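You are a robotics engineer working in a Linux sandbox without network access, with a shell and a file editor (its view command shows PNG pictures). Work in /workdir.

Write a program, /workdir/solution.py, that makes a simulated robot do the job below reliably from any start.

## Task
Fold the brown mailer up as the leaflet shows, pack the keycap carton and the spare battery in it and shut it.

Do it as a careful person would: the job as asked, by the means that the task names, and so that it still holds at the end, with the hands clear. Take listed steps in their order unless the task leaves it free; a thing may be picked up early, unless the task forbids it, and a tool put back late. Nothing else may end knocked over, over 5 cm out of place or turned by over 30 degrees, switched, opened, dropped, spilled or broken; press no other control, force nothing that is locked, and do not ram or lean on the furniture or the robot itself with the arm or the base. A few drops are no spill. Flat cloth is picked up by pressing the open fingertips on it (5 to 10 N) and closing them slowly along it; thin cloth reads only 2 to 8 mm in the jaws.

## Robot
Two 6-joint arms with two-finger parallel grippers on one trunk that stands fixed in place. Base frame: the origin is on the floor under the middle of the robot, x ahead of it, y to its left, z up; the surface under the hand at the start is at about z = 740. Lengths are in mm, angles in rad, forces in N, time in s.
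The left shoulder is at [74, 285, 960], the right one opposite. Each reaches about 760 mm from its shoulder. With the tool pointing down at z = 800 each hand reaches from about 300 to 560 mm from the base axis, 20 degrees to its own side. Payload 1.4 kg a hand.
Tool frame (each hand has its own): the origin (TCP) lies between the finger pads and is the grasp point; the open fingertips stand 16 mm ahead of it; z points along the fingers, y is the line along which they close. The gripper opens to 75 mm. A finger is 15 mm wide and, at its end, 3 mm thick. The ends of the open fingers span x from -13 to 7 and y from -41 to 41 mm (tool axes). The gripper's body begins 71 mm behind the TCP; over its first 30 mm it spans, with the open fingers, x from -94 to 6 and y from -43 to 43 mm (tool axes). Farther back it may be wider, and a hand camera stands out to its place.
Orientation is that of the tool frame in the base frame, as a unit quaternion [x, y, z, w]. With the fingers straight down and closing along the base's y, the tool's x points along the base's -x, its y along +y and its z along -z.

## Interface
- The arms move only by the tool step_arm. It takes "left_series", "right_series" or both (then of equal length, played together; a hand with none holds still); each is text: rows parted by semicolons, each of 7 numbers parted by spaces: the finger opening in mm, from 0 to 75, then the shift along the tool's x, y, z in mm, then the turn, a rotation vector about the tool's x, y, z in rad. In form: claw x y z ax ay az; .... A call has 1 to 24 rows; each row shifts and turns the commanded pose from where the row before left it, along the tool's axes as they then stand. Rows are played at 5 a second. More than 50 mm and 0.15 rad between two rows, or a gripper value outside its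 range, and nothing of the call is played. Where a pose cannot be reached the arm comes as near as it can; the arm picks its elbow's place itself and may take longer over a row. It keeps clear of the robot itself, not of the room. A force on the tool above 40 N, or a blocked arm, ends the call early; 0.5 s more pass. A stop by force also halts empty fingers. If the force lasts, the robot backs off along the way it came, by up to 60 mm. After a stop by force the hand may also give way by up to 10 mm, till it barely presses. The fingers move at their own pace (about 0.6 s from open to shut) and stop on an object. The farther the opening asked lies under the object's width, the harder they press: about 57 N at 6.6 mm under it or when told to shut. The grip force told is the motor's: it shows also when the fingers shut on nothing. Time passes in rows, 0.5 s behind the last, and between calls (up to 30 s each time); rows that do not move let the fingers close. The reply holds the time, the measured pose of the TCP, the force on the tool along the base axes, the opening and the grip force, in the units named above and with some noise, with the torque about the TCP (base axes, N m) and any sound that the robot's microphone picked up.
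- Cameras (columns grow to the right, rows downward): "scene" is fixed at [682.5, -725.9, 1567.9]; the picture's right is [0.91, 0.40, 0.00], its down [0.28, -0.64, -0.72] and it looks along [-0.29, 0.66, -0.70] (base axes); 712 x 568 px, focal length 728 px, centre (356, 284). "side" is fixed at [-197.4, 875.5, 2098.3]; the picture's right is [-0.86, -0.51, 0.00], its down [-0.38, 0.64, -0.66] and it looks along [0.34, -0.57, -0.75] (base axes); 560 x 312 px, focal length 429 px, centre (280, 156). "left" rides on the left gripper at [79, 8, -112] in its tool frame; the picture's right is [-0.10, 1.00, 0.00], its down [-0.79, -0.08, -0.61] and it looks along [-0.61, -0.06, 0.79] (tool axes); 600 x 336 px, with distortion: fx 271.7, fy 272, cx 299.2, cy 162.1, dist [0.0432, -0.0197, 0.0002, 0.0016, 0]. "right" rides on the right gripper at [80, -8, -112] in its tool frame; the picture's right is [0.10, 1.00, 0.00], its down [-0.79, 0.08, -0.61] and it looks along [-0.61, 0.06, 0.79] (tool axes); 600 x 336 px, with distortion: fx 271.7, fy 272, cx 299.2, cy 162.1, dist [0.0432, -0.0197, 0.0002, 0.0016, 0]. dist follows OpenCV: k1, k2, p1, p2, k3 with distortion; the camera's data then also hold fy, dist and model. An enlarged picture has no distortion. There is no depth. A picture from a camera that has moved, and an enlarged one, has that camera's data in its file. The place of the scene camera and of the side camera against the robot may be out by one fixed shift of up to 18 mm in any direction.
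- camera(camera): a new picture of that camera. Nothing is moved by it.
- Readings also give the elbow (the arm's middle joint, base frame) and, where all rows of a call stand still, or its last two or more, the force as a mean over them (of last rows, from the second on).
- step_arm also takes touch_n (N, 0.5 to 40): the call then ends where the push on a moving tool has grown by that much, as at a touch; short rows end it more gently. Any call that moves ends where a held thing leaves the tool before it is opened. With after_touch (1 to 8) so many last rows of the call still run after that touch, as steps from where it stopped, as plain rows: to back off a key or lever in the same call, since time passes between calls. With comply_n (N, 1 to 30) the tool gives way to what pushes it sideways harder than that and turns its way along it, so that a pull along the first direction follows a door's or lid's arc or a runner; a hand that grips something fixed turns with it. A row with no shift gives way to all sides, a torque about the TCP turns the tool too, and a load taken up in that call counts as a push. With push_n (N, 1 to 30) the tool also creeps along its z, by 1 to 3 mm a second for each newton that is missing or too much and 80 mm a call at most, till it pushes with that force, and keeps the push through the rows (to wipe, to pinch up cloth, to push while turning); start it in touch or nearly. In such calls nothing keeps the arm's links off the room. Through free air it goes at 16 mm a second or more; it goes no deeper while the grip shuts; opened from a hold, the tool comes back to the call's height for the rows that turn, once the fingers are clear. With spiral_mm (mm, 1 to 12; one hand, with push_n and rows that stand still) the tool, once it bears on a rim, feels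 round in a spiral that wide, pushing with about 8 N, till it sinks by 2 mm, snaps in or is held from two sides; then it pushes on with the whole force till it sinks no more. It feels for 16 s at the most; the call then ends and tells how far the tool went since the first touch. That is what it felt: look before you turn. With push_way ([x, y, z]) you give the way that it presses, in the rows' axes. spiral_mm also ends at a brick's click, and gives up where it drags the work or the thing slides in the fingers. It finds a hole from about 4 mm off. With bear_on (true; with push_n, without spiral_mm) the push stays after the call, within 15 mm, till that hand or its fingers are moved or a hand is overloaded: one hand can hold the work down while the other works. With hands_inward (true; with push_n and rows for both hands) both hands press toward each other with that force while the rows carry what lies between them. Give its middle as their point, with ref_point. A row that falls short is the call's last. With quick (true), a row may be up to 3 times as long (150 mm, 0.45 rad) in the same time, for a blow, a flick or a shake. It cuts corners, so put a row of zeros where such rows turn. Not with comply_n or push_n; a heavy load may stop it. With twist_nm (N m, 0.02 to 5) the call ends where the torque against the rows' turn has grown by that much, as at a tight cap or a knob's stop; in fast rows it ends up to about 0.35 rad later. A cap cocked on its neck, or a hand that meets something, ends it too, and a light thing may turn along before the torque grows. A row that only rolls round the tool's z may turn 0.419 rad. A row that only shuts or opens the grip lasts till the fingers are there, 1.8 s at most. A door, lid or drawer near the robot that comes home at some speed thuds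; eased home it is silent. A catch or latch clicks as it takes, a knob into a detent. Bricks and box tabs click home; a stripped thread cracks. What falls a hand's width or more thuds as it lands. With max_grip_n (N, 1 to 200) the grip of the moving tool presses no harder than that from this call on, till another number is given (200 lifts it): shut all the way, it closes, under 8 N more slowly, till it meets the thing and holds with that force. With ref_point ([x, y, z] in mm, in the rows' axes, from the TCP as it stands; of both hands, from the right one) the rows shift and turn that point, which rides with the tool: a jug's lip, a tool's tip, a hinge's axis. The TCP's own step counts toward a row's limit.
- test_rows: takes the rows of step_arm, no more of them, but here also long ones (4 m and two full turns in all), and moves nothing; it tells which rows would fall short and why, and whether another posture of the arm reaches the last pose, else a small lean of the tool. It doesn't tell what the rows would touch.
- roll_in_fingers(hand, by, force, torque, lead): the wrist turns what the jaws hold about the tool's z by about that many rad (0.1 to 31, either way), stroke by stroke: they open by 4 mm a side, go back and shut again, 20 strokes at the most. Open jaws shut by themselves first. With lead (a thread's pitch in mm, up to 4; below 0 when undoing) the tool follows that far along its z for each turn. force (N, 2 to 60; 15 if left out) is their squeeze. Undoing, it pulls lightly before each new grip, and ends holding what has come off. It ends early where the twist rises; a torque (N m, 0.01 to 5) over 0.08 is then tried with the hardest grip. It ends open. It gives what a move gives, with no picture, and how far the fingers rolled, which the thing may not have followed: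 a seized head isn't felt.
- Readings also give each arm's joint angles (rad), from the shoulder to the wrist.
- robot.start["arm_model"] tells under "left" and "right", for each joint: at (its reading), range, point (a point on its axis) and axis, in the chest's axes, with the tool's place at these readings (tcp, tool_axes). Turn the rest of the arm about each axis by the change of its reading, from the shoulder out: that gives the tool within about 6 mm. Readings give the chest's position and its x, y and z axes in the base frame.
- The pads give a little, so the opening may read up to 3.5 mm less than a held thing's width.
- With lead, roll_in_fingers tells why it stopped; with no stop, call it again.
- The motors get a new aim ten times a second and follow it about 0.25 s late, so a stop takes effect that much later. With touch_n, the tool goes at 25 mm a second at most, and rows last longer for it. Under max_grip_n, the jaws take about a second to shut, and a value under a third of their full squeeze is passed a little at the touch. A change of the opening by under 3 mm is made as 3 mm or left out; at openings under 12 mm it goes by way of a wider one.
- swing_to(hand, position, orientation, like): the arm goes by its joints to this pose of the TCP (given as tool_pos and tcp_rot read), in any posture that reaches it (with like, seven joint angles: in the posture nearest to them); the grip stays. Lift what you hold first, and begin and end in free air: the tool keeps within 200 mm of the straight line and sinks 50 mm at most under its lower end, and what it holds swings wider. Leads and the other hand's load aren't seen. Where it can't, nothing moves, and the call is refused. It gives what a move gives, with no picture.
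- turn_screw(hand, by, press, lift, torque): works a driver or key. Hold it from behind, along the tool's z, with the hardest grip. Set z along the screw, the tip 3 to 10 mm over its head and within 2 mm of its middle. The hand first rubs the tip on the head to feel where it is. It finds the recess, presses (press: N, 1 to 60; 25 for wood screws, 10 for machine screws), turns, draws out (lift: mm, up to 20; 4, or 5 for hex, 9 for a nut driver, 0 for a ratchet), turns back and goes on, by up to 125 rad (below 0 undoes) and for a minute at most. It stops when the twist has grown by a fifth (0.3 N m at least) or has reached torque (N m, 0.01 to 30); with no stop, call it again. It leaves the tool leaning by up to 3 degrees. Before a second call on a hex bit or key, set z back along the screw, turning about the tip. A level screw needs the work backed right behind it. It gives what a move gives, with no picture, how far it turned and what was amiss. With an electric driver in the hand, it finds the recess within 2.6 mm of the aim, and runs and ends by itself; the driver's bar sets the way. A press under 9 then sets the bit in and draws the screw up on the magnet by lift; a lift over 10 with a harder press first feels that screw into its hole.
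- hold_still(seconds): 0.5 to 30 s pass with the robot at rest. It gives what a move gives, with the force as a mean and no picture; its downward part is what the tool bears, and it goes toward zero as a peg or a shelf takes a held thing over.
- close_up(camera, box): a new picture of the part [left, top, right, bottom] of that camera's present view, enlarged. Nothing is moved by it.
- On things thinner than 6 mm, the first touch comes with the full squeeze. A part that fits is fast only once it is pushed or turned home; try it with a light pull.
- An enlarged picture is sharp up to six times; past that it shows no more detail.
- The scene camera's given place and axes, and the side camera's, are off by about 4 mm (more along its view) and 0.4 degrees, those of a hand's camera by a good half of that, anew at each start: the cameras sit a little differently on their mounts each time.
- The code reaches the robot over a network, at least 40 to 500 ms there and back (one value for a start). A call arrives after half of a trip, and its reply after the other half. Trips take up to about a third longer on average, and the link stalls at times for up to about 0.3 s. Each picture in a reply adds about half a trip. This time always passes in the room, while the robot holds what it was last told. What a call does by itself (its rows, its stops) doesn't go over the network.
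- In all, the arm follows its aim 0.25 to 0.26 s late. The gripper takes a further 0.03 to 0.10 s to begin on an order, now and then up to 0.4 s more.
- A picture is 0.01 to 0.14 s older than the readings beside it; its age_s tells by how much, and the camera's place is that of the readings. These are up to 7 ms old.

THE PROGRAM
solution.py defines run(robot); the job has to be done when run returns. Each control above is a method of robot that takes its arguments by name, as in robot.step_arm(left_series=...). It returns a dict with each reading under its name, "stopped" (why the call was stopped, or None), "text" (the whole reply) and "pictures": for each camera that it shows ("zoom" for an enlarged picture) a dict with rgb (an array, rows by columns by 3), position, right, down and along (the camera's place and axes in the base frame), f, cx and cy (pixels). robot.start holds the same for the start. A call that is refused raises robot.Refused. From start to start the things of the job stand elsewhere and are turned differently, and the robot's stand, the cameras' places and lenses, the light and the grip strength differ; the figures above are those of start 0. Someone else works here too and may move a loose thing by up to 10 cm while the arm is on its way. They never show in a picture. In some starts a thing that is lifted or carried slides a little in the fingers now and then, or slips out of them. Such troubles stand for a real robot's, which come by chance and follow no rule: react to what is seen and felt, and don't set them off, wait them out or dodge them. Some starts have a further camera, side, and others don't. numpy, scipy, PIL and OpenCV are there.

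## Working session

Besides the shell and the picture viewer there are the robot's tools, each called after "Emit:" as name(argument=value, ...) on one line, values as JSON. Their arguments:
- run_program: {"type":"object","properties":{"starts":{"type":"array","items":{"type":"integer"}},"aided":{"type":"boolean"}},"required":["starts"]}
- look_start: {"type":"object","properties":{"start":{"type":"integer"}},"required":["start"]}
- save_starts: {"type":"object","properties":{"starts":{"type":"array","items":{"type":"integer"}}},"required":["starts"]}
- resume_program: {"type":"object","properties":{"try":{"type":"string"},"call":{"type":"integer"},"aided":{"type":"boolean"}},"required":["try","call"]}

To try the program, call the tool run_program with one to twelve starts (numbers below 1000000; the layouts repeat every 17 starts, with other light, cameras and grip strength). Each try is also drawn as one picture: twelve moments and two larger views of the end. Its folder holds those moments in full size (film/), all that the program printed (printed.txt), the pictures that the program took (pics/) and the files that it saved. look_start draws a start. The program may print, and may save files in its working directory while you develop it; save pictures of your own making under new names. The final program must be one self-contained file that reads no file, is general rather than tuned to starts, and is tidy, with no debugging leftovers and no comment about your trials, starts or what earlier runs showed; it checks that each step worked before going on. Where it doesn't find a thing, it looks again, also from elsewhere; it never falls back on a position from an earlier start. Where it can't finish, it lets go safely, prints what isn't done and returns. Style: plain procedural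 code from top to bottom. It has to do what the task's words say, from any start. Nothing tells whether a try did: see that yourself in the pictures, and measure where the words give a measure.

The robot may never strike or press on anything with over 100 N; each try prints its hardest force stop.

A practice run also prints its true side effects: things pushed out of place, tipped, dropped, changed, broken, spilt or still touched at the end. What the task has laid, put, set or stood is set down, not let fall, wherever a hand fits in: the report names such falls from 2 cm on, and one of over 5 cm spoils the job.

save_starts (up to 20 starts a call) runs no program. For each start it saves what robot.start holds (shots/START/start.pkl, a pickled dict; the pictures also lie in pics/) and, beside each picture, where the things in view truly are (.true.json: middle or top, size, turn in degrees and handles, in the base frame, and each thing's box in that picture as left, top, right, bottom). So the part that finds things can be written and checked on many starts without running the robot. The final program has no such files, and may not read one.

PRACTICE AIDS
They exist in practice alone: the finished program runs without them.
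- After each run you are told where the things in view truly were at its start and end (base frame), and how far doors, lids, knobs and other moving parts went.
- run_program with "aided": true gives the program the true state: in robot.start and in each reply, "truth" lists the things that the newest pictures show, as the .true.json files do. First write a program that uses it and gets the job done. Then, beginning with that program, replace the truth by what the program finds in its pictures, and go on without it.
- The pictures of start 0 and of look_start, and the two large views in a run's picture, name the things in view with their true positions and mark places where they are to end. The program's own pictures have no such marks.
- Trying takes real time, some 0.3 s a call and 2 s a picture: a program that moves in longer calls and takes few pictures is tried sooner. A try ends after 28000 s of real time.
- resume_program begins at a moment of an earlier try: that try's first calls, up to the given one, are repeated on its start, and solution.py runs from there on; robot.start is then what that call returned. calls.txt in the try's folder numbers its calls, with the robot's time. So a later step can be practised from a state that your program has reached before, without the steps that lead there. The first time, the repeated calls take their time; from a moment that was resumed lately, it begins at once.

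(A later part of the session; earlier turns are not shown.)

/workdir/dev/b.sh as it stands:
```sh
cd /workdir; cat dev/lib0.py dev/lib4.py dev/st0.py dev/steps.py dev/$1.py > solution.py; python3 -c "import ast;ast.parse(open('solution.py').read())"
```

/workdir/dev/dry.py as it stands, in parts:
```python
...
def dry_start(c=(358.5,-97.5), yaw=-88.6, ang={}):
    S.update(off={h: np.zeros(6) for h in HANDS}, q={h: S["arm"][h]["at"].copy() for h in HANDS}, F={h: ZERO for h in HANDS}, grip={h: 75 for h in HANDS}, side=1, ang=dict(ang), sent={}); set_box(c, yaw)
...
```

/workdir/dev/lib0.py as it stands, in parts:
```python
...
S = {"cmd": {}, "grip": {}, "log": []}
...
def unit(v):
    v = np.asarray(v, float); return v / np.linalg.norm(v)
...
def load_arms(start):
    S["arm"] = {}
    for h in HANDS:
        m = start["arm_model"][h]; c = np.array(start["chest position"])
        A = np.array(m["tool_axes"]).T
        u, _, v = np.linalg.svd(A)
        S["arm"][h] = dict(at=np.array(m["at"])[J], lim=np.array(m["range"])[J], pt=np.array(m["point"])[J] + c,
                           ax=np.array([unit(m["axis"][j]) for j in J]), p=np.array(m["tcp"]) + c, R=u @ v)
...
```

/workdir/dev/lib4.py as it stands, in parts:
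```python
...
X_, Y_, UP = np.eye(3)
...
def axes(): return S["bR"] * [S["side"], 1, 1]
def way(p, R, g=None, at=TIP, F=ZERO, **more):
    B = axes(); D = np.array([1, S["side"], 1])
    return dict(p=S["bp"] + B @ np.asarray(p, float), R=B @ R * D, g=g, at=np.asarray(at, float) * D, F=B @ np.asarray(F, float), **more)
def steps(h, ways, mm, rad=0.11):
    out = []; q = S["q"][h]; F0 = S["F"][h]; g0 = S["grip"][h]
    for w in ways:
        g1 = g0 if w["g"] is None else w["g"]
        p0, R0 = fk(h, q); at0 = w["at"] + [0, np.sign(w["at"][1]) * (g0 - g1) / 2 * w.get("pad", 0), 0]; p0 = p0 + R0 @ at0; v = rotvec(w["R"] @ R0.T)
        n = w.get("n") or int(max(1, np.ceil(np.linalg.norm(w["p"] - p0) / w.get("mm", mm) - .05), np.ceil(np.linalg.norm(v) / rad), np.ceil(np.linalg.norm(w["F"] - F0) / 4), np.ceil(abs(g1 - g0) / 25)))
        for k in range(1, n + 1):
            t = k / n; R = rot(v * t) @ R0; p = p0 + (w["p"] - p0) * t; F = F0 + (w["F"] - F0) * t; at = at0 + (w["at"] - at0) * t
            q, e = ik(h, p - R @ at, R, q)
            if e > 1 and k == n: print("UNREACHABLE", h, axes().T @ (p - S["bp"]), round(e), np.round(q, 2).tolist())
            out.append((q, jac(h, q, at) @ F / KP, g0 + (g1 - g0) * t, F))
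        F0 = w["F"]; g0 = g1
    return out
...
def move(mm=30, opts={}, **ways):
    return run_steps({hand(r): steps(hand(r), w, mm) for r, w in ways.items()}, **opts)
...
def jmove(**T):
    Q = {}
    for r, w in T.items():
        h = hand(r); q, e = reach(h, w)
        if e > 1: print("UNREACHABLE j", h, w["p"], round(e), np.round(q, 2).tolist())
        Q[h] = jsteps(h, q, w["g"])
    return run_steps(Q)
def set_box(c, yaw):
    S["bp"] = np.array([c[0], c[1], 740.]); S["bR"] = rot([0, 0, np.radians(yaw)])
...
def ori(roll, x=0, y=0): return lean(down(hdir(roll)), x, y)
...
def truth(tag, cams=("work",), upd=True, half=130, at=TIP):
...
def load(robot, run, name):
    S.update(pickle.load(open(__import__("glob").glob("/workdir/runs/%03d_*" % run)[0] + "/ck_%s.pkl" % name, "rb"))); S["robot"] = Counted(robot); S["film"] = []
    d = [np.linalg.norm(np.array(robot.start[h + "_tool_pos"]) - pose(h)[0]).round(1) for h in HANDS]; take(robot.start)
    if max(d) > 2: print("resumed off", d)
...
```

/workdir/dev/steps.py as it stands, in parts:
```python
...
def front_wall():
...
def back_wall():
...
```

```bash
cd /workdir; python3 - <<'E'
s=open('dev/lib4.py').read()
s=s.replace('''            if e > 1 and k == n: print("UNREACHABLE", h, axes().T @ (p - S["bp"]), round(e), np.round(q, 2).tolist())
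''','''            if e > 1 and (k == n or e > 6): unreachable(h, p, e, q)
''').replace('''print("UNREACHABLE j", h, w["p"], round(e), np.round(q, 2).tolist())''','''unreachable(h, w["p"], e, q)''')
s=s.replace("def steps(h,",'''def unreachable(h, p, e, q):
    print("UNREACHABLE", h, axes().T @ (p - S["bp"]), round(e), np.round(q, 2).tolist())
    if e > 6 and "robot" in S: raise Halt
def steps(h,''')
open('dev/lib4.py','w').write(s)
s=open('dev/lib0.py').read()
s=s.replace('''lim=np.array(m["range"])[J],''','''lim=np.array(m["range"])[J] + [[0, 0], [0, 0], [.15, 0], [0, 0], [0, 0], [0, 0]],''')
open('dev/lib0.py','w').write(s)
s=open('dev/steps.py').read()
s+='''def box_pose(): return S["bp"][:2].copy(), np.degrees(np.arctan2(S["bR"][1, 0], S["bR"][0, 0]))
def drag(c, yaw, f=6):
    S["side"] = 1; pts = np.array([[-170, -15, 2.], [170, -15, 2.]]); Rs = [ori(180, -20, 0), ori(0, 20, 0)]
    W = lambda dz, f=0, **k: [way(p + dz * UP, R, 0, F=-f * UP, **k) for p, R in zip(pts, Rs)]
    both = lambda P: move(left=[p[0] for p in P], right=[p[1] for p in P])
    jmove(left=W(60)[0], right=W(60)[1])
    for attempt in range(3):
        c0, y0 = box_pose()
        if np.linalg.norm(c - c0) < 6 and abs(yaw - y0) < 2: break
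        P = [W(10), W(0, mm=5), W(0, f)]; N = int(max(3, np.linalg.norm(c - c0) / 12 + abs(yaw - y0) / 4))
        for k in range(1, N + 1):
            set_box(c0 + (np.array(c) - c0) * k / N, y0 + (yaw - y0) * k / N); w = W(0, n=1)
            for i in (0, 1): w[i]["F"] = unit(w[i]["p"] - P[-1][i]["p"]) * .4 * (f + .5) - f * UP
            P.append(w)
        both(P + [[dict(w, n=2) for w in P[-1]], W(0, f), W(0), W(30)]); truth("dragged", ("right",))
    both([W(60)])
'''
open('dev/steps.py','w').write(s)
E
cat > dev/t1.py <<'E'
exec(open('/workdir/dev/dry.py').read())
for c,y in (((320,-90),-90),((360,-90),-105)):
    print(c,y); dry_start(c,y); front_wall(); back_wall()
E
python3 dev/t1.py | grep -v '^\[' | awk 'NF>4 || /^\(/'
```

```text
(320, -90) -90
  line 17 rows 17  gap19@14 CMD19@14   x166 
  line 17 rows 8  gap39@0 CMD39@0 dq10.1/13.1l  x166 
  line 17 rows 5      x166 
  line 17 rows 9   CMD32@4 dq9.9/15.0r  x175 
  line 19 rows 21  gap44@8 CMD23@20 dq11.1/16.2r   
  line 20 rows 7  gap44@4 CMD32@0 dq10.1/13.1l  x164 
  line 21 rows 5  gap44@4    x164 
  line 22 rows 13  gap44@4 CMD30@12   x182 
  line 23 rows 9  gap39@2 CMD30@0    
  line 24 rows 7       r:front 9@6
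  line 26 rows 13    dq10.1/13.1l   
  line 34 rows 13      x166 l:front -1@6
  line 35 rows 9      x167 l:front -1@0
  line 38 rows 10      x166 l:front -1@0
  line 42 rows 13       r:wingR 6@12
  line 43 rows 39 r-lim0.21(j3) gap36@38 CMD33@38    
  line 47 rows 13  gap41@0 CMD42@0    
  line 49 rows 8      x171 l:front -1@0
(360, -90) -105
UNREACHABLE left [-10.  38.  52.] 2 [0.64, 1.49, 0.18, 1.4, 0.96, 0.11]
  line 17 rows 16 l-lim-0.00(j2) gap22@12 CMD22@12   x199 
UNREACHABLE left [-10.4  36.9  31.3] 17 [0.64, 1.56, 0.18, 1.39, 0.96, 0.11]
UNREACHABLE left [-10.  38.  12.] 15 [0.64, 1.59, 0.18, 1.35, 0.96, 0.11]
UNREACHABLE left [-11.7  33.8   2.4] 10 [0.64, 1.6, 0.18, 1.34, 0.96, 0.11]
UNREACHABLE left [-10.  38.   2.] 22 [0.64, 1.62, 0.18, 1.34, 0.96, 0.11]
UNREACHABLE left [-12.5  31.8  -4.5] 11 [0.64, 1.62, 0.18, 1.34, 0.96, 0.11]
UNREACHABLE left [-11.3  34.9  -1.2] 17 [0.64, 1.62, 0.18, 1.34, 0.96, 0.11]
UNREACHABLE left [-10.  38.   2.] 22 [0.64, 1.62, 0.18, 1.34, 0.96, 0.11]
  line 17 rows 8 l-lim0.00(j2) gap36@2 CMD34@7 dq9.9/10.4l  x199 
  line 17 rows 5  gap32@4 CMD31@4   x199 
UNREACHABLE left [-12.5  31.8  -4.5] 11 [0.64, 1.62, 0.18, 1.34, 0.96, 0.11]
UNREACHABLE left [-11.3  34.9  -1.2] 17 [0.64, 1.62, 0.18, 1.34, 0.96, 0.11]
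UNREACHABLE left [-10.  38.   2.] 22 [0.64, 1.62, 0.18, 1.34, 0.96, 0.11]
  line 17 rows 9 l-lim0.05(j2) gap32@4 CMD10@4 dq9.9/13.2r   
  line 19 rows 21  gap25@20 CMD12@2 dq10.8/14.5r   
UNREACHABLE left [-12.5  31.8  -4.5] 11 [0.64, 1.62, 0.18, 1.34, 0.96, 0.11]
UNREACHABLE left [-11.3  34.9  -1.2] 17 [0.64, 1.62, 0.18, 1.34, 0.96, 0.11]
UNREACHABLE left [-10.  38.   2.] 22 [0.64, 1.62, 0.18, 1.34, 0.96, 0.11]
  line 20 rows 7 l-lim0.04(j2) gap26@0 CMD20@0 dq9.9/10.4l  x197 
  line 21 rows 5  gap31@4 CMD31@4   x198 
UNREACHABLE left [-12.5  31.8  -4.5] 11 [0.64, 1.62, 0.18, 1.34, 0.96, 0.11]
UNREACHABLE left [-11.3  34.9  -1.2] 17 [0.64, 1.62, 0.18, 1.34, 0.96, 0.11]
UNREACHABLE left [-10.  38.   2.] 22 [0.64, 1.62, 0.18, 1.34, 0.96, 0.11]
  line 22 rows 13 l-lim0.04(j2) gap20@12 CMD15@2 dq9.6/10.7l   
UNREACHABLE left [-12.5  31.8  -4.5] 11 [0.64, 1.62, 0.18, 1.34, 0.96, 0.11]
UNREACHABLE left [-11.3  34.9  -1.2] 17 [0.64, 1.62, 0.18, 1.34, 0.96, 0.11]
UNREACHABLE left [-10.  38.   2.] 22 [0.64, 1.62, 0.18, 1.34, 0.96, 0.11]
  line 23 rows 9 l-lim0.05(j2) gap19@2 CMD23@0    
  line 24 rows 7       r:front 9@6
UNREACHABLE left [-12.5  31.8  -4.5] 11 [0.64, 1.62, 0.18, 1.34, 0.96, 0.11]
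UNREACHABLE left [-11.3  34.9  -1.2] 17 [0.64, 1.62, 0.18, 1.34, 0.96, 0.11]
UNREACHABLE left [-10.  38.   2.] 22 [0.64, 1.62, 0.18, 1.34, 0.96, 0.11]
  line 26 rows 13 l-lim0.04(j2)   dq9.9/10.4l   
UNREACHABLE left [-12.5  31.8  -4.5] 11 [0.64, 1.62, 0.18, 1.34, 0.96, 0.11]
UNREACHABLE left [-11.3  34.9  -1.2] 17 [0.64, 1.62, 0.18, 1.34, 0.96, 0.11]
UNREACHABLE left [-10.  38.   2.] 22 [0.64, 1.62, 0.18, 1.34, 0.96, 0.11]
UNREACHABLE left [-10.  38.  14.] 13 [0.64, 1.58, 0.18, 1.35, 0.96, 0.11]
UNREACHABLE left [-22.   30.5  34. ] 289 [0.63, 2.06, 0.18, 1.54, 0.95, 0.02]
UNREACHABLE left [-31.   30.2  62. ] 306 [0.61, 2.06, 0.18, 1.54, 0.94, -0.01]
UNREACHABLE left [-40.  30.  90.] 325 [0.59, 2.06, 0.18, 1.54, 0.94, -0.05]
  line 27 rows 8 l-lim0.00(j1)    z-181  l:fearL 1@6
  line 34 rows 15 l-lim0.06(j3)    z-161  l:fearL 2@0
  line 34 rows 13    dq9.7/18.5l   l:front -1@6
  line 35 rows 9    dq9.1/17.6l   l:front -1@0
  line 38 rows 10    dq9.7/18.5l   l:front -1@0
  line 42 rows 13       r:wingR 6@12
  line 43 rows 39  gap36@38     
  line 47 rows 13  gap39@0     
  line 49 rows 8       l:front -1@0
```

View /workdir/pics/top.png

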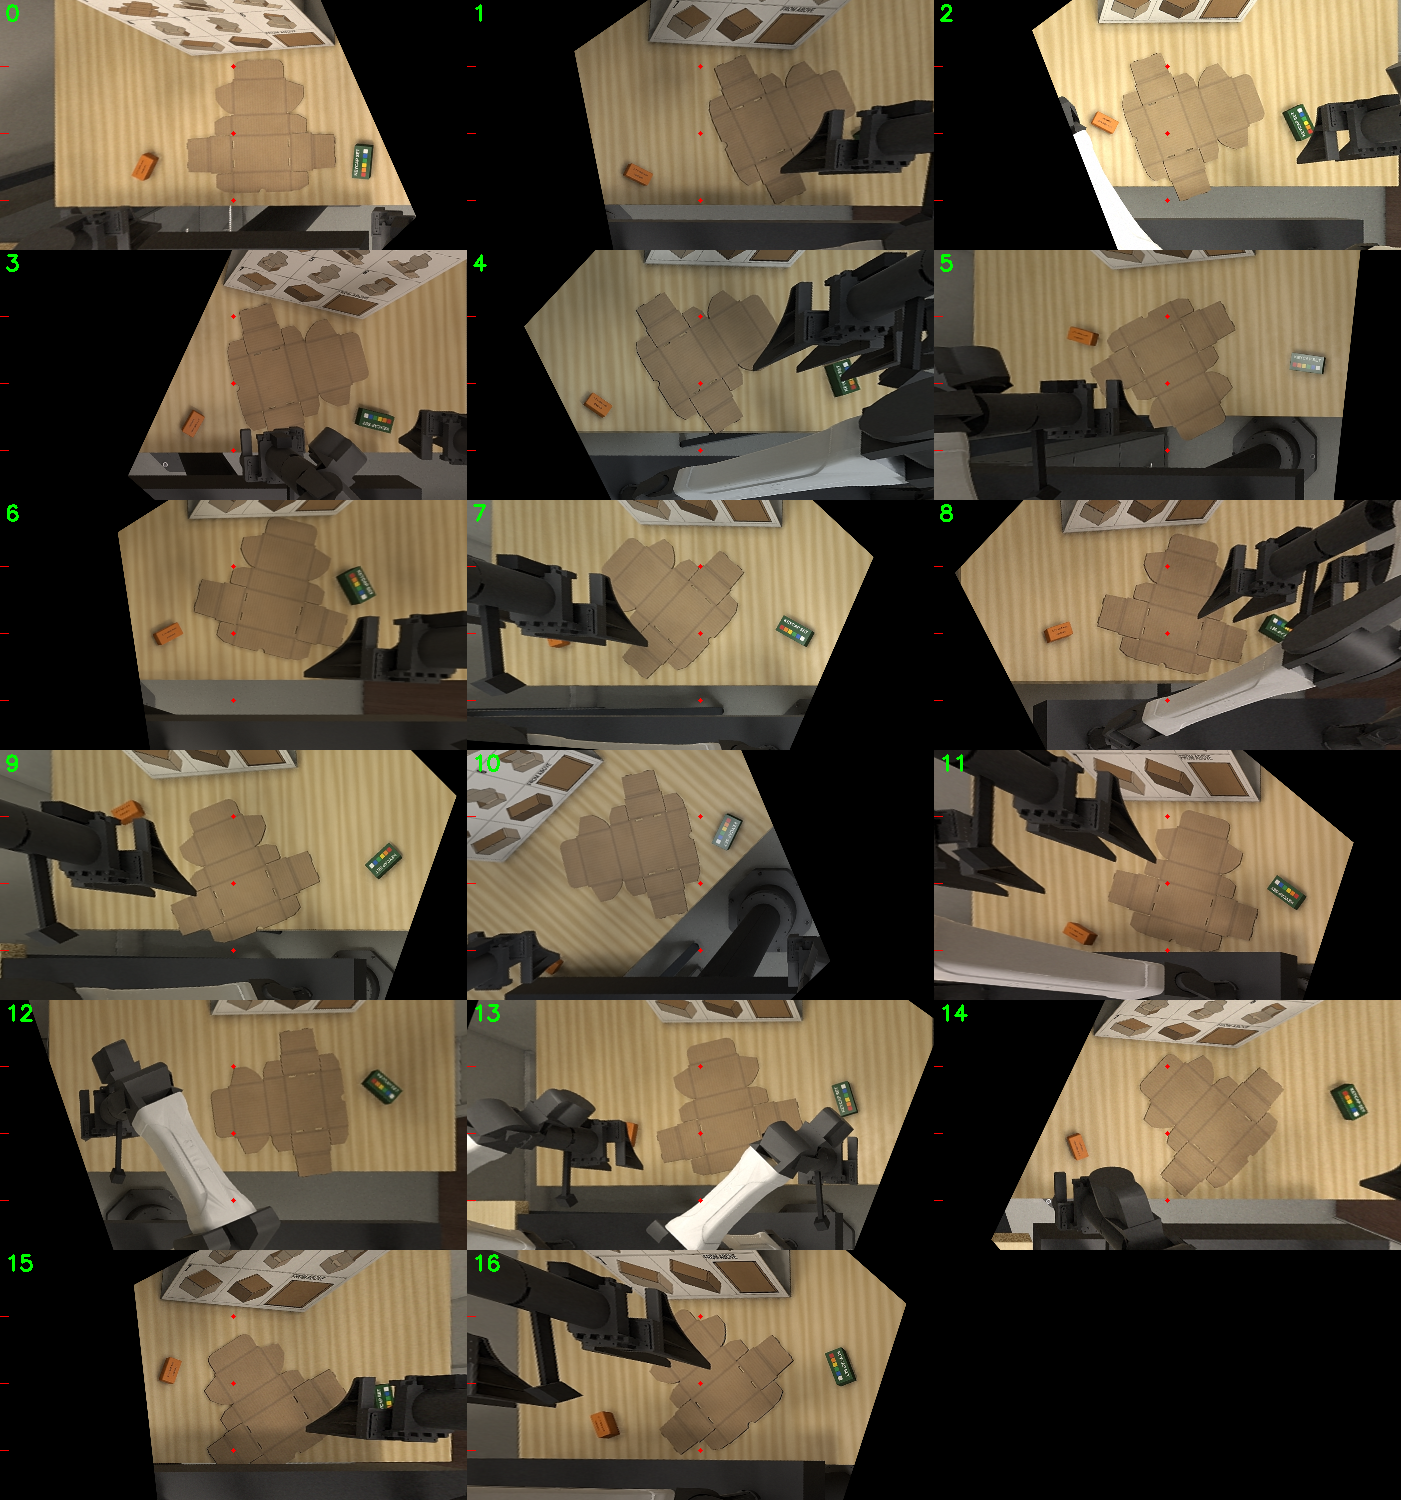

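```bash
cd /workdir; cat tools/rect.py | head -30; ls shots/3 shots/3/pics; python3 -c "
import json;d=json.load(open('shots/3/pics/'+[f for f in __import__('os').listdir('shots/3/pics') if 'scene.true' in f][0]));print([t['name'] for t in (d if isinstance(d,list) else d['things'])])"
```

```text
import pickle,cv2,numpy as np,json
z=pickle.load(open('runs/003_start10/zooms.pkl','rb'))
s=pickle.load(open('shots/10/start.pkl','rb'))
def proj(p,P):
    d=P-p['position']; zc=d@p['along']
    return p['cx']+p['f']*(d@p['right'])/zc, p['cy']+p['f']*(d@p['down'])/zc
def mosaic(P):
    u,v=proj(s['pictures']['scene'],P)
    out=cv2.remap(s['pictures']['scene']['rgb'],u.astype('f4'),v.astype('f4'),cv2.INTER_CUBIC)
    best=np.zeros(u.shape)
    for p in z:
        u,v=proj(p,P); h,w=p['rgb'].shape[:2]
        m=np.minimum(np.minimum(u,w-1-u),np.minimum(v,h-1-v))
        im=cv2.remap(p['rgb'],u.astype('f4'),v.astype('f4'),cv2.INTER_CUBIC)
        k=m>best; out[k]=im[k]; best[k]=m[k]
    return out[:,:,::-1].copy()
a=np.radians(13); ex=np.array([np.cos(a),np.sin(a),0]); ey=np.array([-np.sin(a),np.cos(a),0])
S=3
X,Y=np.meshgrid(np.arange(-240,240,1/S),np.arange(300,-140,-1/S))
P=np.array([520,129,743.])+X[...,None]*ex+Y[...,None]*ey
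im=mosaic(P)
for x in range(-240,240,20): cv2.line(im,((x+240)*S,0),((x+240)*S,12),(0,0,255)); cv2.putText(im,str(x),((x+240)*S-10,25),0,.4,(0,0,255))
for y in range(-140,300,20): cv2.line(im,(0,(300-y)*S),(12,(300-y)*S),(0,0,255)); cv2.putText(im,str(y),(14,(300-y)*S+4),0,.4,(0,0,255))
cv2.imwrite('pics/blank.png',im)
# leaflet by homography in scene px
src=np.float32([[531,55],[691,188],[563,326],[446,195]])
Hm=cv2.getPerspectiveTransform(np.float32([[0,0],[1400,0],[1400,1200],[0,1200]]),src)
X,Y=np.meshgrid(np.arange(1400),np.arange(1200))
q=np.stack([X,Y,np.ones_like(X)],-1)@Hm.T; q=q[...,:2]/q[...,2:]
p=s['pictures']['scene']
shots/3:
pics
start.pkl

shots/3/pics:
000_left.json
000_left.png
000_left.true.json
000_right.json
000_right.png
000_right.true.json
000_scene.json
000_scene.png
000_scene.true.json
000_side.json
000_side.png
000_side.true.json
['brown mailer', 'keycap carton', 'brown mailer inside', 'spare battery', 'brown mailer right lid wing', 'brown mailer right front ear', 'brown mailer right back ear', 'brown mailer front wall', 'brown mailer lid', 'brown mailer tuck flap', 'brown mailer right outer wall', 'brown mailer right wall top', 'brown mailer right inner wall', 'brown mailer back wall', 'brown mailer left front ear', 'brown mailer left lid wing']
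```

```bash
cd /workdir; python3 - <<'E'
s=open('dev/lib4.py').read()
s=s.replace('''    print("UNREACHABLE", h,''','''    S["un"] = S.get("un", 0) + 1
    if S["un"] < 8: print("UNREACHABLE", h,''')
open('dev/lib4.py','w').write(s)
E
cat > dev/t1.py <<'E'
exec(open('/workdir/dev/dry.py').read())
for c,y in (((338,-60),-95),):
    print(c,y); dry_start(c,y); jmove(left=way([-170,-15,60],ori(180,-20,0),0),right=way([170,-15,60],ori(0,20,0),0)); front_wall(); back_wall()
E
python3 dev/t1.py | grep -v '^\[' | awk 'NF>4 || /^\(/'
```

```text
(338, -60) -95
  line 17 rows 11  gap42@10 CMD42@10   x180 
  line 17 rows 8  gap38@0 CMD38@0 dq10.1/11.7l  x180 
  line 17 rows 5      x180 
  line 17 rows 9   CMD26@8   x195 
  line 19 rows 21  gap44@8 CMD13@20 dq10.3/15.3r   
  line 20 rows 7  gap44@4 CMD23@0 dq10.1/11.7l  x179 
  line 21 rows 5  gap44@4    x179 
  line 22 rows 13  gap44@4 CMD21@12 dq9.6/12.1l   
  line 23 rows 9  gap39@2 CMD21@2    
  line 24 rows 7       r:front 9@6
  line 26 rows 13    dq10.1/11.7l   
  line 34 rows 13    dq8.6/16.7l  x182 l:front -1@6
  line 35 rows 9      x184 l:front -1@0
  line 38 rows 10    dq8.6/16.7l  x182 l:front -1@0
  line 42 rows 13       r:wingR 6@12
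  line 43 rows 39  gap36@38 CMD38@38    
  line 47 rows 13  gap41@0 CMD44@0    
  line 49 rows 8      x187 l:front -1@0
```

```bash
cd /workdir; ls dev; cat dev/b.sh dev/p.sh; cat dev/lib0.py
```

```text
a1.py
a2.py
a3.py
a4.py
a5.py
a6.py
b.sh
box.py
cal0.pkl
ck_back.pkl
ck_back1.pkl
ck_back2.pkl
ck_back3.pkl
ck_front.pkl
clear.py
dry.py
e1.py
e10.py
e11.py
e12.py
e13.py
e14.py
e15.py
e16.py
e17.py
e18.py
e19.py
e2.py
e3.py
e4.py
e5.py
e6.py
e7.py
e8.py
e9.py
lib0.py
lib1.py
lib2.py
lib3.py
lib4.py
off.py
p.sh
show.py
st0.py
steps.py
steps_old.py
t1.py
t2.py
var
vis0.py
cd /workdir; cat dev/lib0.py dev/lib4.py dev/st0.py dev/steps.py dev/$1.py > solution.py; python3 -c "import ast;ast.parse(open('solution.py').read())"
cd /workdir; date; d=$(ls -d runs/* | tail -1); n=$(wc -c < $d/printed.txt); if [ $n -gt 2900 ]; then head -c $((n-2700)) $d/printed.txt | cut -c1-230; fi; echo; python3 dev/show.py - $1
import numpy as np, pickle, time
from scipy.spatial.transform import Rotation as Rot
np.set_printoptions(precision=1, suppress=True, linewidth=200)
J = [0, 1, 3, 4, 5, 6]
HANDS = ("left", "right")
S = {"cmd": {}, "grip": {}, "log": []}
class Halt(Exception): pass
def unit(v):
    v = np.asarray(v, float); return v / np.linalg.norm(v)
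def rot(v):
    v = np.asarray(v, float); a = np.linalg.norm(v)
    if a < 1e-12: return np.eye(3)
    x, y, z = v / a
    K = np.array([[0, -z, y], [z, 0, -x], [-y, x, 0]])
    return np.eye(3) + np.sin(a) * K + (1 - np.cos(a)) * K @ K
def rotvec(R): return Rot.from_matrix(R).as_rotvec()
def frame(z, x=None, y=None):
    z = unit(z)
    if x is not None:
        x = unit(np.asarray(x, float) - z * np.dot(x, z)); y = np.cross(z, x)
    else:
        y = unit(np.asarray(y, float) - z * np.dot(y, z)); x = np.cross(y, z)
    return np.column_stack([x, y, z])
def load_arms(start):
    S["arm"] = {}
    for h in HANDS:
        m = start["arm_model"][h]; c = np.array(start["chest position"])
        A = np.array(m["tool_axes"]).T
        u, _, v = np.linalg.svd(A)
        S["arm"][h] = dict(at=np.array(m["at"])[J], lim=np.array(m["range"])[J] + [[0, 0], [0, 0], [.15, 0], [0, 0], [0, 0], [0, 0]], pt=np.array(m["point"])[J] + c,
                           ax=np.array([unit(m["axis"][j]) for j in J]), p=np.array(m["tcp"]) + c, R=u @ v)
def fk(h, q, full=False):
    a = S["arm"][h]; R = np.eye(3); t = np.zeros(3); pts = []; axs = []
    for i in range(6):
        pts.append(R @ a["pt"][i] + t); axs.append(R @ a["ax"][i])
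        Q = rot(a["ax"][i] * (q[i] - a["at"][i]))
        t = t + R @ (a["pt"][i] - Q @ a["pt"][i]); R = R @ Q
    p = R @ a["p"] + t
    if full: return p, R @ a["R"], np.array(pts), np.array(axs)
    return p, R @ a["R"]
def ik(h, p, R, q0, n=40):
    q = np.array(q0, float); lim = S["arm"][h]["lim"]
    for _ in range(n):
        pp, RR, pts, axs = fk(h, q, True)
        e = np.r_[p - pp, 200 * rotvec(R @ RR.T)]
        if np.linalg.norm(e) < 0.02: break
        Jm = np.vstack([np.cross(axs, pp - pts).T, 200 * axs.T])
        d = np.linalg.solve(Jm.T @ Jm + 20 * np.eye(6), Jm.T @ e)
        q = np.clip(q + d * min(1, 0.5 / max(np.abs(d).max(), 1e-9)), lim[:, 0], lim[:, 1])
    return q, np.linalg.norm(e)
def take(r):
    S["r"] = {**S.get("r", {}), **r}; return r
def pose(h):
    r = S["r"]; return np.array(r[h + "_tool_pos"]), Rot.from_quat(r[h + "_tcp_rot"]).as_matrix()
def joints(h): return np.array(S["r"][h + "_joint angles"])[J]
def begin(robot):
    S["robot"] = robot; take(robot.start)
    if "arm_model" in robot.start: load_arms(robot.start)
    for h in HANDS: S["cmd"][h] = pose(h); S["grip"][h] = 75.0
def line(a, b, mm=40, rad=0.12, n=None):
    v = rotvec(b[1] @ a[1].T)
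    n = n or int(max(1, np.ceil(np.linalg.norm(b[0] - a[0]) / mm), np.ceil(np.linalg.norm(v) / rad)))
    return [(a[0] + (b[0] - a[0]) * k / n, rot(v * k / n) @ a[1]) for k in range(1, n + 1)]
def play(paths, **kw):
    n = max(len(p) for p in paths.values())
    for s in range(0, n, 24):
        args = {}
        for h, path in paths.items():
            rows = []
            for k in range(s, min(n, s + 24)):
                w = path[min(k, len(path) - 1)]; p0, R0 = S["cmd"][h]
                if len(w) > 2: S["grip"][h] = w[2]
                d = R0.T @ (w[0] - p0); v = rotvec(R0.T @ w[1])
                rows.append("%.1f %.3f %.3f %.3f %.5f %.5f %.5f" % (S["grip"][h], *d, *v))
                S["cmd"][h] = (w[0], w[1])
            args[h + "_series"] = ";".join(rows)
        r = take(S["robot"].step_arm(**args, **kw))
        if r["stopped"] or "out of reach" in r["text"]:
            print("STOP", r["stopped"], [l for l in r["text"].split("\n") if "out of reach" in l])
            for h in paths: S["cmd"][h] = pose(h)
            if S.get("strict", True): raise Halt
            return False
    return True
def go(h, p, R, g=None, mm=40, rad=0.12, **kw):
    if g is not None: S["grip"][h] = g
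    return play({h: line(S["cmd"][h], (np.array(p, float), R), mm, rad)}, **kw)
def project(pic, P):
    d = np.asarray(P, float) - pic["position"]; z = d @ pic["along"]
    x = d @ pic["right"] / z; y = d @ pic["down"] / z
    if "dist" in pic:
        k1, k2, p1, p2, k3 = pic["dist"]; r2 = x * x + y * y; s = 1 + r2 * (k1 + r2 * (k2 + r2 * k3))
        x, y = x * s + 2 * p1 * x * y + p2 * (r2 + 2 * x * x), y * s + p1 * (r2 + 2 * y * y) + 2 * p2 * x * y
    return np.stack([pic["cx"] + pic["f"] * x, pic["cy"] + pic.get("fy", pic["f"]) * y], -1)
def zoom_at(cam, P, half):
    pic = S["robot"].start["pictures"][cam]; u, v = project(pic, P)
    H, W = pic["rgb"].shape[:2]; s = half * pic["f"] / np.dot(np.asarray(P) - pic["position"], pic["along"])
    w, hh = s * W / H, s
    u = np.clip(u, w, W - w); v = np.clip(v, hh, H - hh)
    r = S["robot"].close_up(camera=cam, box=[float(u - w), float(v - hh), float(u + w), float(v + hh)])
    return r["pictures"]["zoom"]
```

```bash
cd /workdir; cat dev/lib4.py
```

```text
KP = np.array([80., 80, 80, 10, 10, 10])
LAG = np.radians([0.3, 0.67, 0.6, 0.4, 0.43, 0.36])
TIP = np.array([0., 0, 16])
ZERO = np.zeros(3)
X_, Y_, UP = np.eye(3)
def qread(h): return ik(h, *pose(h), joints(h))[0]
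def qtrue(h): return qread(h) + S["off"][h]
def resync(h):
    S["q"][h] = qtrue(h); S["qc"][h] = S["q"][h].copy(); S["s"][h] = np.zeros(6); S["F"][h] = ZERO; S["cmd"][h] = pose(h)
def begin2(robot, off=None):
    begin(robot)
    S["off"] = {h: np.radians(off[k]) if off else np.zeros(6) for k, h in enumerate(HANDS)}
    S["q"] = {}; S["qc"] = {}; S["s"] = {}; S["F"] = {}; S["film"] = []; S["sent"] = {}; S["side"] = 1; S["ang"] = {}
    for h in HANDS: resync(h)
def hand(role): return role if role in HANDS else HANDS[(S["side"] > 0) == (role == "work")]
def jac(h, q, at):
    p, R, pts, axs = fk(h, q, True)
    return np.cross(axs, (p + R @ at - pts) / 1000)
def axes(): return S["bR"] * [S["side"], 1, 1]
def way(p, R, g=None, at=TIP, F=ZERO, **more):
    B = axes(); D = np.array([1, S["side"], 1])
    return dict(p=S["bp"] + B @ np.asarray(p, float), R=B @ R * D, g=g, at=np.asarray(at, float) * D, F=B @ np.asarray(F, float), **more)
def unreachable(h, p, e, q):
    S["un"] = S.get("un", 0) + 1
    if S["un"] < 8: print("UNREACHABLE", h, axes().T @ (p - S["bp"]), round(e), np.round(q, 2).tolist())
    if e > 6 and "robot" in S: raise Halt
def steps(h, ways, mm, rad=0.11):
    out = []; q = S["q"][h]; F0 = S["F"][h]; g0 = S["grip"][h]
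    for w in ways:
        g1 = g0 if w["g"] is None else w["g"]
        p0, R0 = fk(h, q); at0 = w["at"] + [0, np.sign(w["at"][1]) * (g0 - g1) / 2 * w.get("pad", 0), 0]; p0 = p0 + R0 @ at0; v = rotvec(w["R"] @ R0.T)
        n = w.get("n") or int(max(1, np.ceil(np.linalg.norm(w["p"] - p0) / w.get("mm", mm) - .05), np.ceil(np.linalg.norm(v) / rad), np.ceil(np.linalg.norm(w["F"] - F0) / 4), np.ceil(abs(g1 - g0) / 25)))
        for k in range(1, n + 1):
            t = k / n; R = rot(v * t) @ R0; p = p0 + (w["p"] - p0) * t; F = F0 + (w["F"] - F0) * t; at = at0 + (w["at"] - at0) * t
            q, e = ik(h, p - R @ at, R, q)
            if e > 1 and (k == n or e > 6): unreachable(h, p, e, q)
            out.append((q, jac(h, q, at) @ F / KP, g0 + (g1 - g0) * t, F))
        F0 = w["F"]; g0 = g1
    return out
def run_steps(Q, **kw):
    n = max(len(s) for s in Q.values()); rows = {h: [] for h in Q}
    for k in range(n):
        new = {}
        for h, st in Q.items():
            q, dq, g, F = st[min(k, len(st) - 1)]; lim = S["arm"][h]["lim"]
            S["s"][h] = np.clip(S["s"][h] + (q + dq - S["qc"][h]) / 0.002, -1, 1)
            S["q"][h] = q; S["qc"][h] = q + dq; S["F"][h] = F
            S["sent"][h] = np.clip(q + dq + LAG * S["s"][h] - S["off"][h], lim[:, 0] + .01, lim[:, 1] - .01)
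            new[h] = (rows[h][-1] if rows[h] else S["cmd"][h], fk(h, S["sent"][h]), g)
        m = max(len(line(a, b, 48, .145)) for a, b, g in new.values())
        for h, (a, b, g) in new.items(): rows[h] += [w + (g,) for w in line(a, b, n=m)]
    ok = play(rows, **kw)
    if not ok:
        for h in Q: resync(h)
    return ok
def move(mm=30, opts={}, **ways):
    return run_steps({hand(r): steps(hand(r), w, mm) for r, w in ways.items()}, **opts)
def jsteps(h, q1, g=None):
    q0 = S["q"][h]; n = 1; g = S["grip"][h] if g is None else g
    while True:
        qs = [q0 + (q1 - q0) * k / n for k in range(n + 1)]; P = [fk(h, q) for q in qs]
        if all(np.linalg.norm(a[0] - b[0]) < 40 and np.linalg.norm(rotvec(a[1].T @ b[1])) < 0.125 for a, b in zip(P, P[1:])): return [(q, np.zeros(6), g, ZERO) for q in qs[1:]]
        n += 1
def seed(h, p):
    b = S["arm"][h]["pt"][0]; a = np.arctan2(p[1] - b[1], p[0] - b[0]) * S["arm"][h]["ax"][0][2]
    return np.array([a, .8, 1.5, .7, 1.57, 0])
def reach(h, w):
    return ik(h, w["p"] - w["R"] @ w["at"], w["R"], seed(h, w["p"]), 100)
def jmove(**T):
    Q = {}
    for r, w in T.items():
        h = hand(r); q, e = reach(h, w)
        if e > 1: unreachable(h, w["p"], e, q)
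        Q[h] = jsteps(h, q, w["g"])
    return run_steps(Q)
def set_box(c, yaw):
    S["bp"] = np.array([c[0], c[1], 740.]); S["bR"] = rot([0, 0, np.radians(yaw)])
def where(role, at=TIP):
    h = hand(role); p, R = fk(h, qtrue(h)); return axes().T @ (p + R @ (at * [1, S["side"], 1]) - S["bp"])
def force(role, at=TIP):
    h = hand(role)
    if h not in S["sent"]: return ZERO
    q = qread(h); w = 1 / (KP * LAG)
    return axes().T @ np.linalg.lstsq(jac(h, q, at * [1, S["side"], 1]) * w[:, None], KP * (S["sent"][h] - LAG * S["s"][h] - q) * w, rcond=None)[0]
def tilt(R, toward, deg): return rot(unit(np.cross(UP, toward)) * np.radians(deg)) @ R
def hdir(deg): return np.array([np.cos(np.radians(deg)), np.sin(np.radians(deg)), 0])
def down(xdir): return frame(-UP, xdir)
def lean(R, x, y):
    v = np.array([np.tan(np.radians(x)), np.tan(np.radians(y)), 0])
    return tilt(R, v, np.degrees(np.arctan(np.linalg.norm(v)))) if v.any() else R
def ori(roll, x=0, y=0): return lean(down(hdir(roll)), x, y)
def face(R, toward, off): return TIP + [0, np.sign(R[:, 1] @ toward) * off, 0]
def cs(a): return np.cos(np.radians(a)), np.sin(np.radians(a))
def wait(s): take(S["robot"].hold_still(seconds=s))
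# ---- practice only
NAMES = {"front wall": "front", "back wall": "back", "lid": "lid", "tuck flap": "tuck"}
for k, w in (("L", "left"), ("R", "right")):
    NAMES.update({w + " front ear": "fear" + k, w + " back ear": "bear" + k, w + " lid wing": "wing" + k, w + " outer wall": "outer" + k, w + " wall top": "top" + k, w + " inner wall": "inner" + k})
def truth(tag, cams=("work",), upd=True, half=130, at=TIP):
    T = {}
    for c in cams:
        if c in ("scene", "side"):
            pic = SCENE[c]
            P = S["bp"] + S["bR"] @ [0, 10, 60]; u, v = project(pic, P); H, W = pic["size"]
            s = half * pic["f"] / np.dot(P - pic["position"], pic["along"]); w = s * W / H
            u = np.clip(u, w, W - w); v = np.clip(v, s, H - s)
            r = S["robot"].close_up(camera=c, box=[float(u - w), float(v - s), float(u + w), float(v + s)]); im = r["pictures"]["zoom"]
        else:
            c = hand(c); r = S["robot"].camera(camera=c); im = r["pictures"][c]
        take(r); S["film"].append((tag, c, im, r.get("truth"), {h: (joints(h), pose(h), S["r"][h + "_grip_width"]) for h in HANDS}))
        for t in r.get("truth", []): T[t["name"]] = t
    b = T.get("brown mailer"); s = ""
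    if b:
        y0 = np.degrees(np.arctan2(S["bR"][1, 0], S["bR"][0, 0]))
        s = "box %s %+.0f%s" % ((S["bR"].T @ (np.array(b["centre"]) + [*BIAS[:2], -1] - S["bp"])).round().astype(int), b["yaw"] + BIAS[2] - y0, " tilt %.0f" % b["tilt"] if b["tilt"] > .5 else "")
        if upd: set_box(np.array(b["centre"][:2]) + BIAS[:2], b["yaw"] + BIAS[2])
    A = {NAMES.get(n[13:], n): t["now"] for n, t in sorted(T.items()) if "now" in t}; S["ang"].update(A)
    save(S.get("calls", 0)); I = lambda v: " ".join("%.0f" % x for x in v)
    print("[%s t=%.0f #%d]" % (tag, S["r"]["t"], S.get("calls", 0)), s, " ".join("%s=%.0f" % a for a in A.items() if abs(a[1]) > 1), "| H %s (%s) W %s (%s)" % (I(where("hold")), I(force("hold")), I(where("work", at)), " ".join("%.1f" % x for x in force("work", at))))
    pickle.dump(S["film"], open("film.pkl", "wb"))
    return T
def expect(**a): pass
OFF0 = ([0.97,-0.68,1.08,-1.97,2.55,1.06], [-0.39,-0.53,1.06,-1.45,-0.13,1.37])
BIAS = np.array([1.5, -1.5, -.6])
class Counted:
    def __init__(s, r): s.r = r; s.start = r.start; s.Refused = r.Refused
    def __getattr__(s, n):
        f = getattr(s.r, n)
        def g(*a, **k):
            o = f(*a, **k); S["calls"] = S.get("calls", 0) + 1
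            for l in o.get("text", "").split("\n"):
                if n == "step_arm" and l.split(":")[0] not in o and not l.startswith("played all"): print("  #%d TEXT" % S["calls"], l[:260])
            return o
        return g
def save(name):
    pickle.dump({k: v for k, v in S.items() if k not in ("robot", "film")}, open("ck_%s.pkl" % name, "wb"))
def load(robot, run, name):
    S.update(pickle.load(open(__import__("glob").glob("/workdir/runs/%03d_*" % run)[0] + "/ck_%s.pkl" % name, "rb"))); S["robot"] = Counted(robot); S["film"] = []
    d = [np.linalg.norm(np.array(robot.start[h + "_tool_pos"]) - pose(h)[0]).round(1) for h in HANDS]; take(robot.start)
    if max(d) > 2: print("resumed off", d)
def need(**k):
    for n, (lo, hi) in k.items():
        if not lo <= S["ang"].get(n, 0) <= hi: print("NEED", n); raise Halt
def run(robot):
    try: main(robot)
    except Halt: truth("halt", ("left", "right", "scene"))
```

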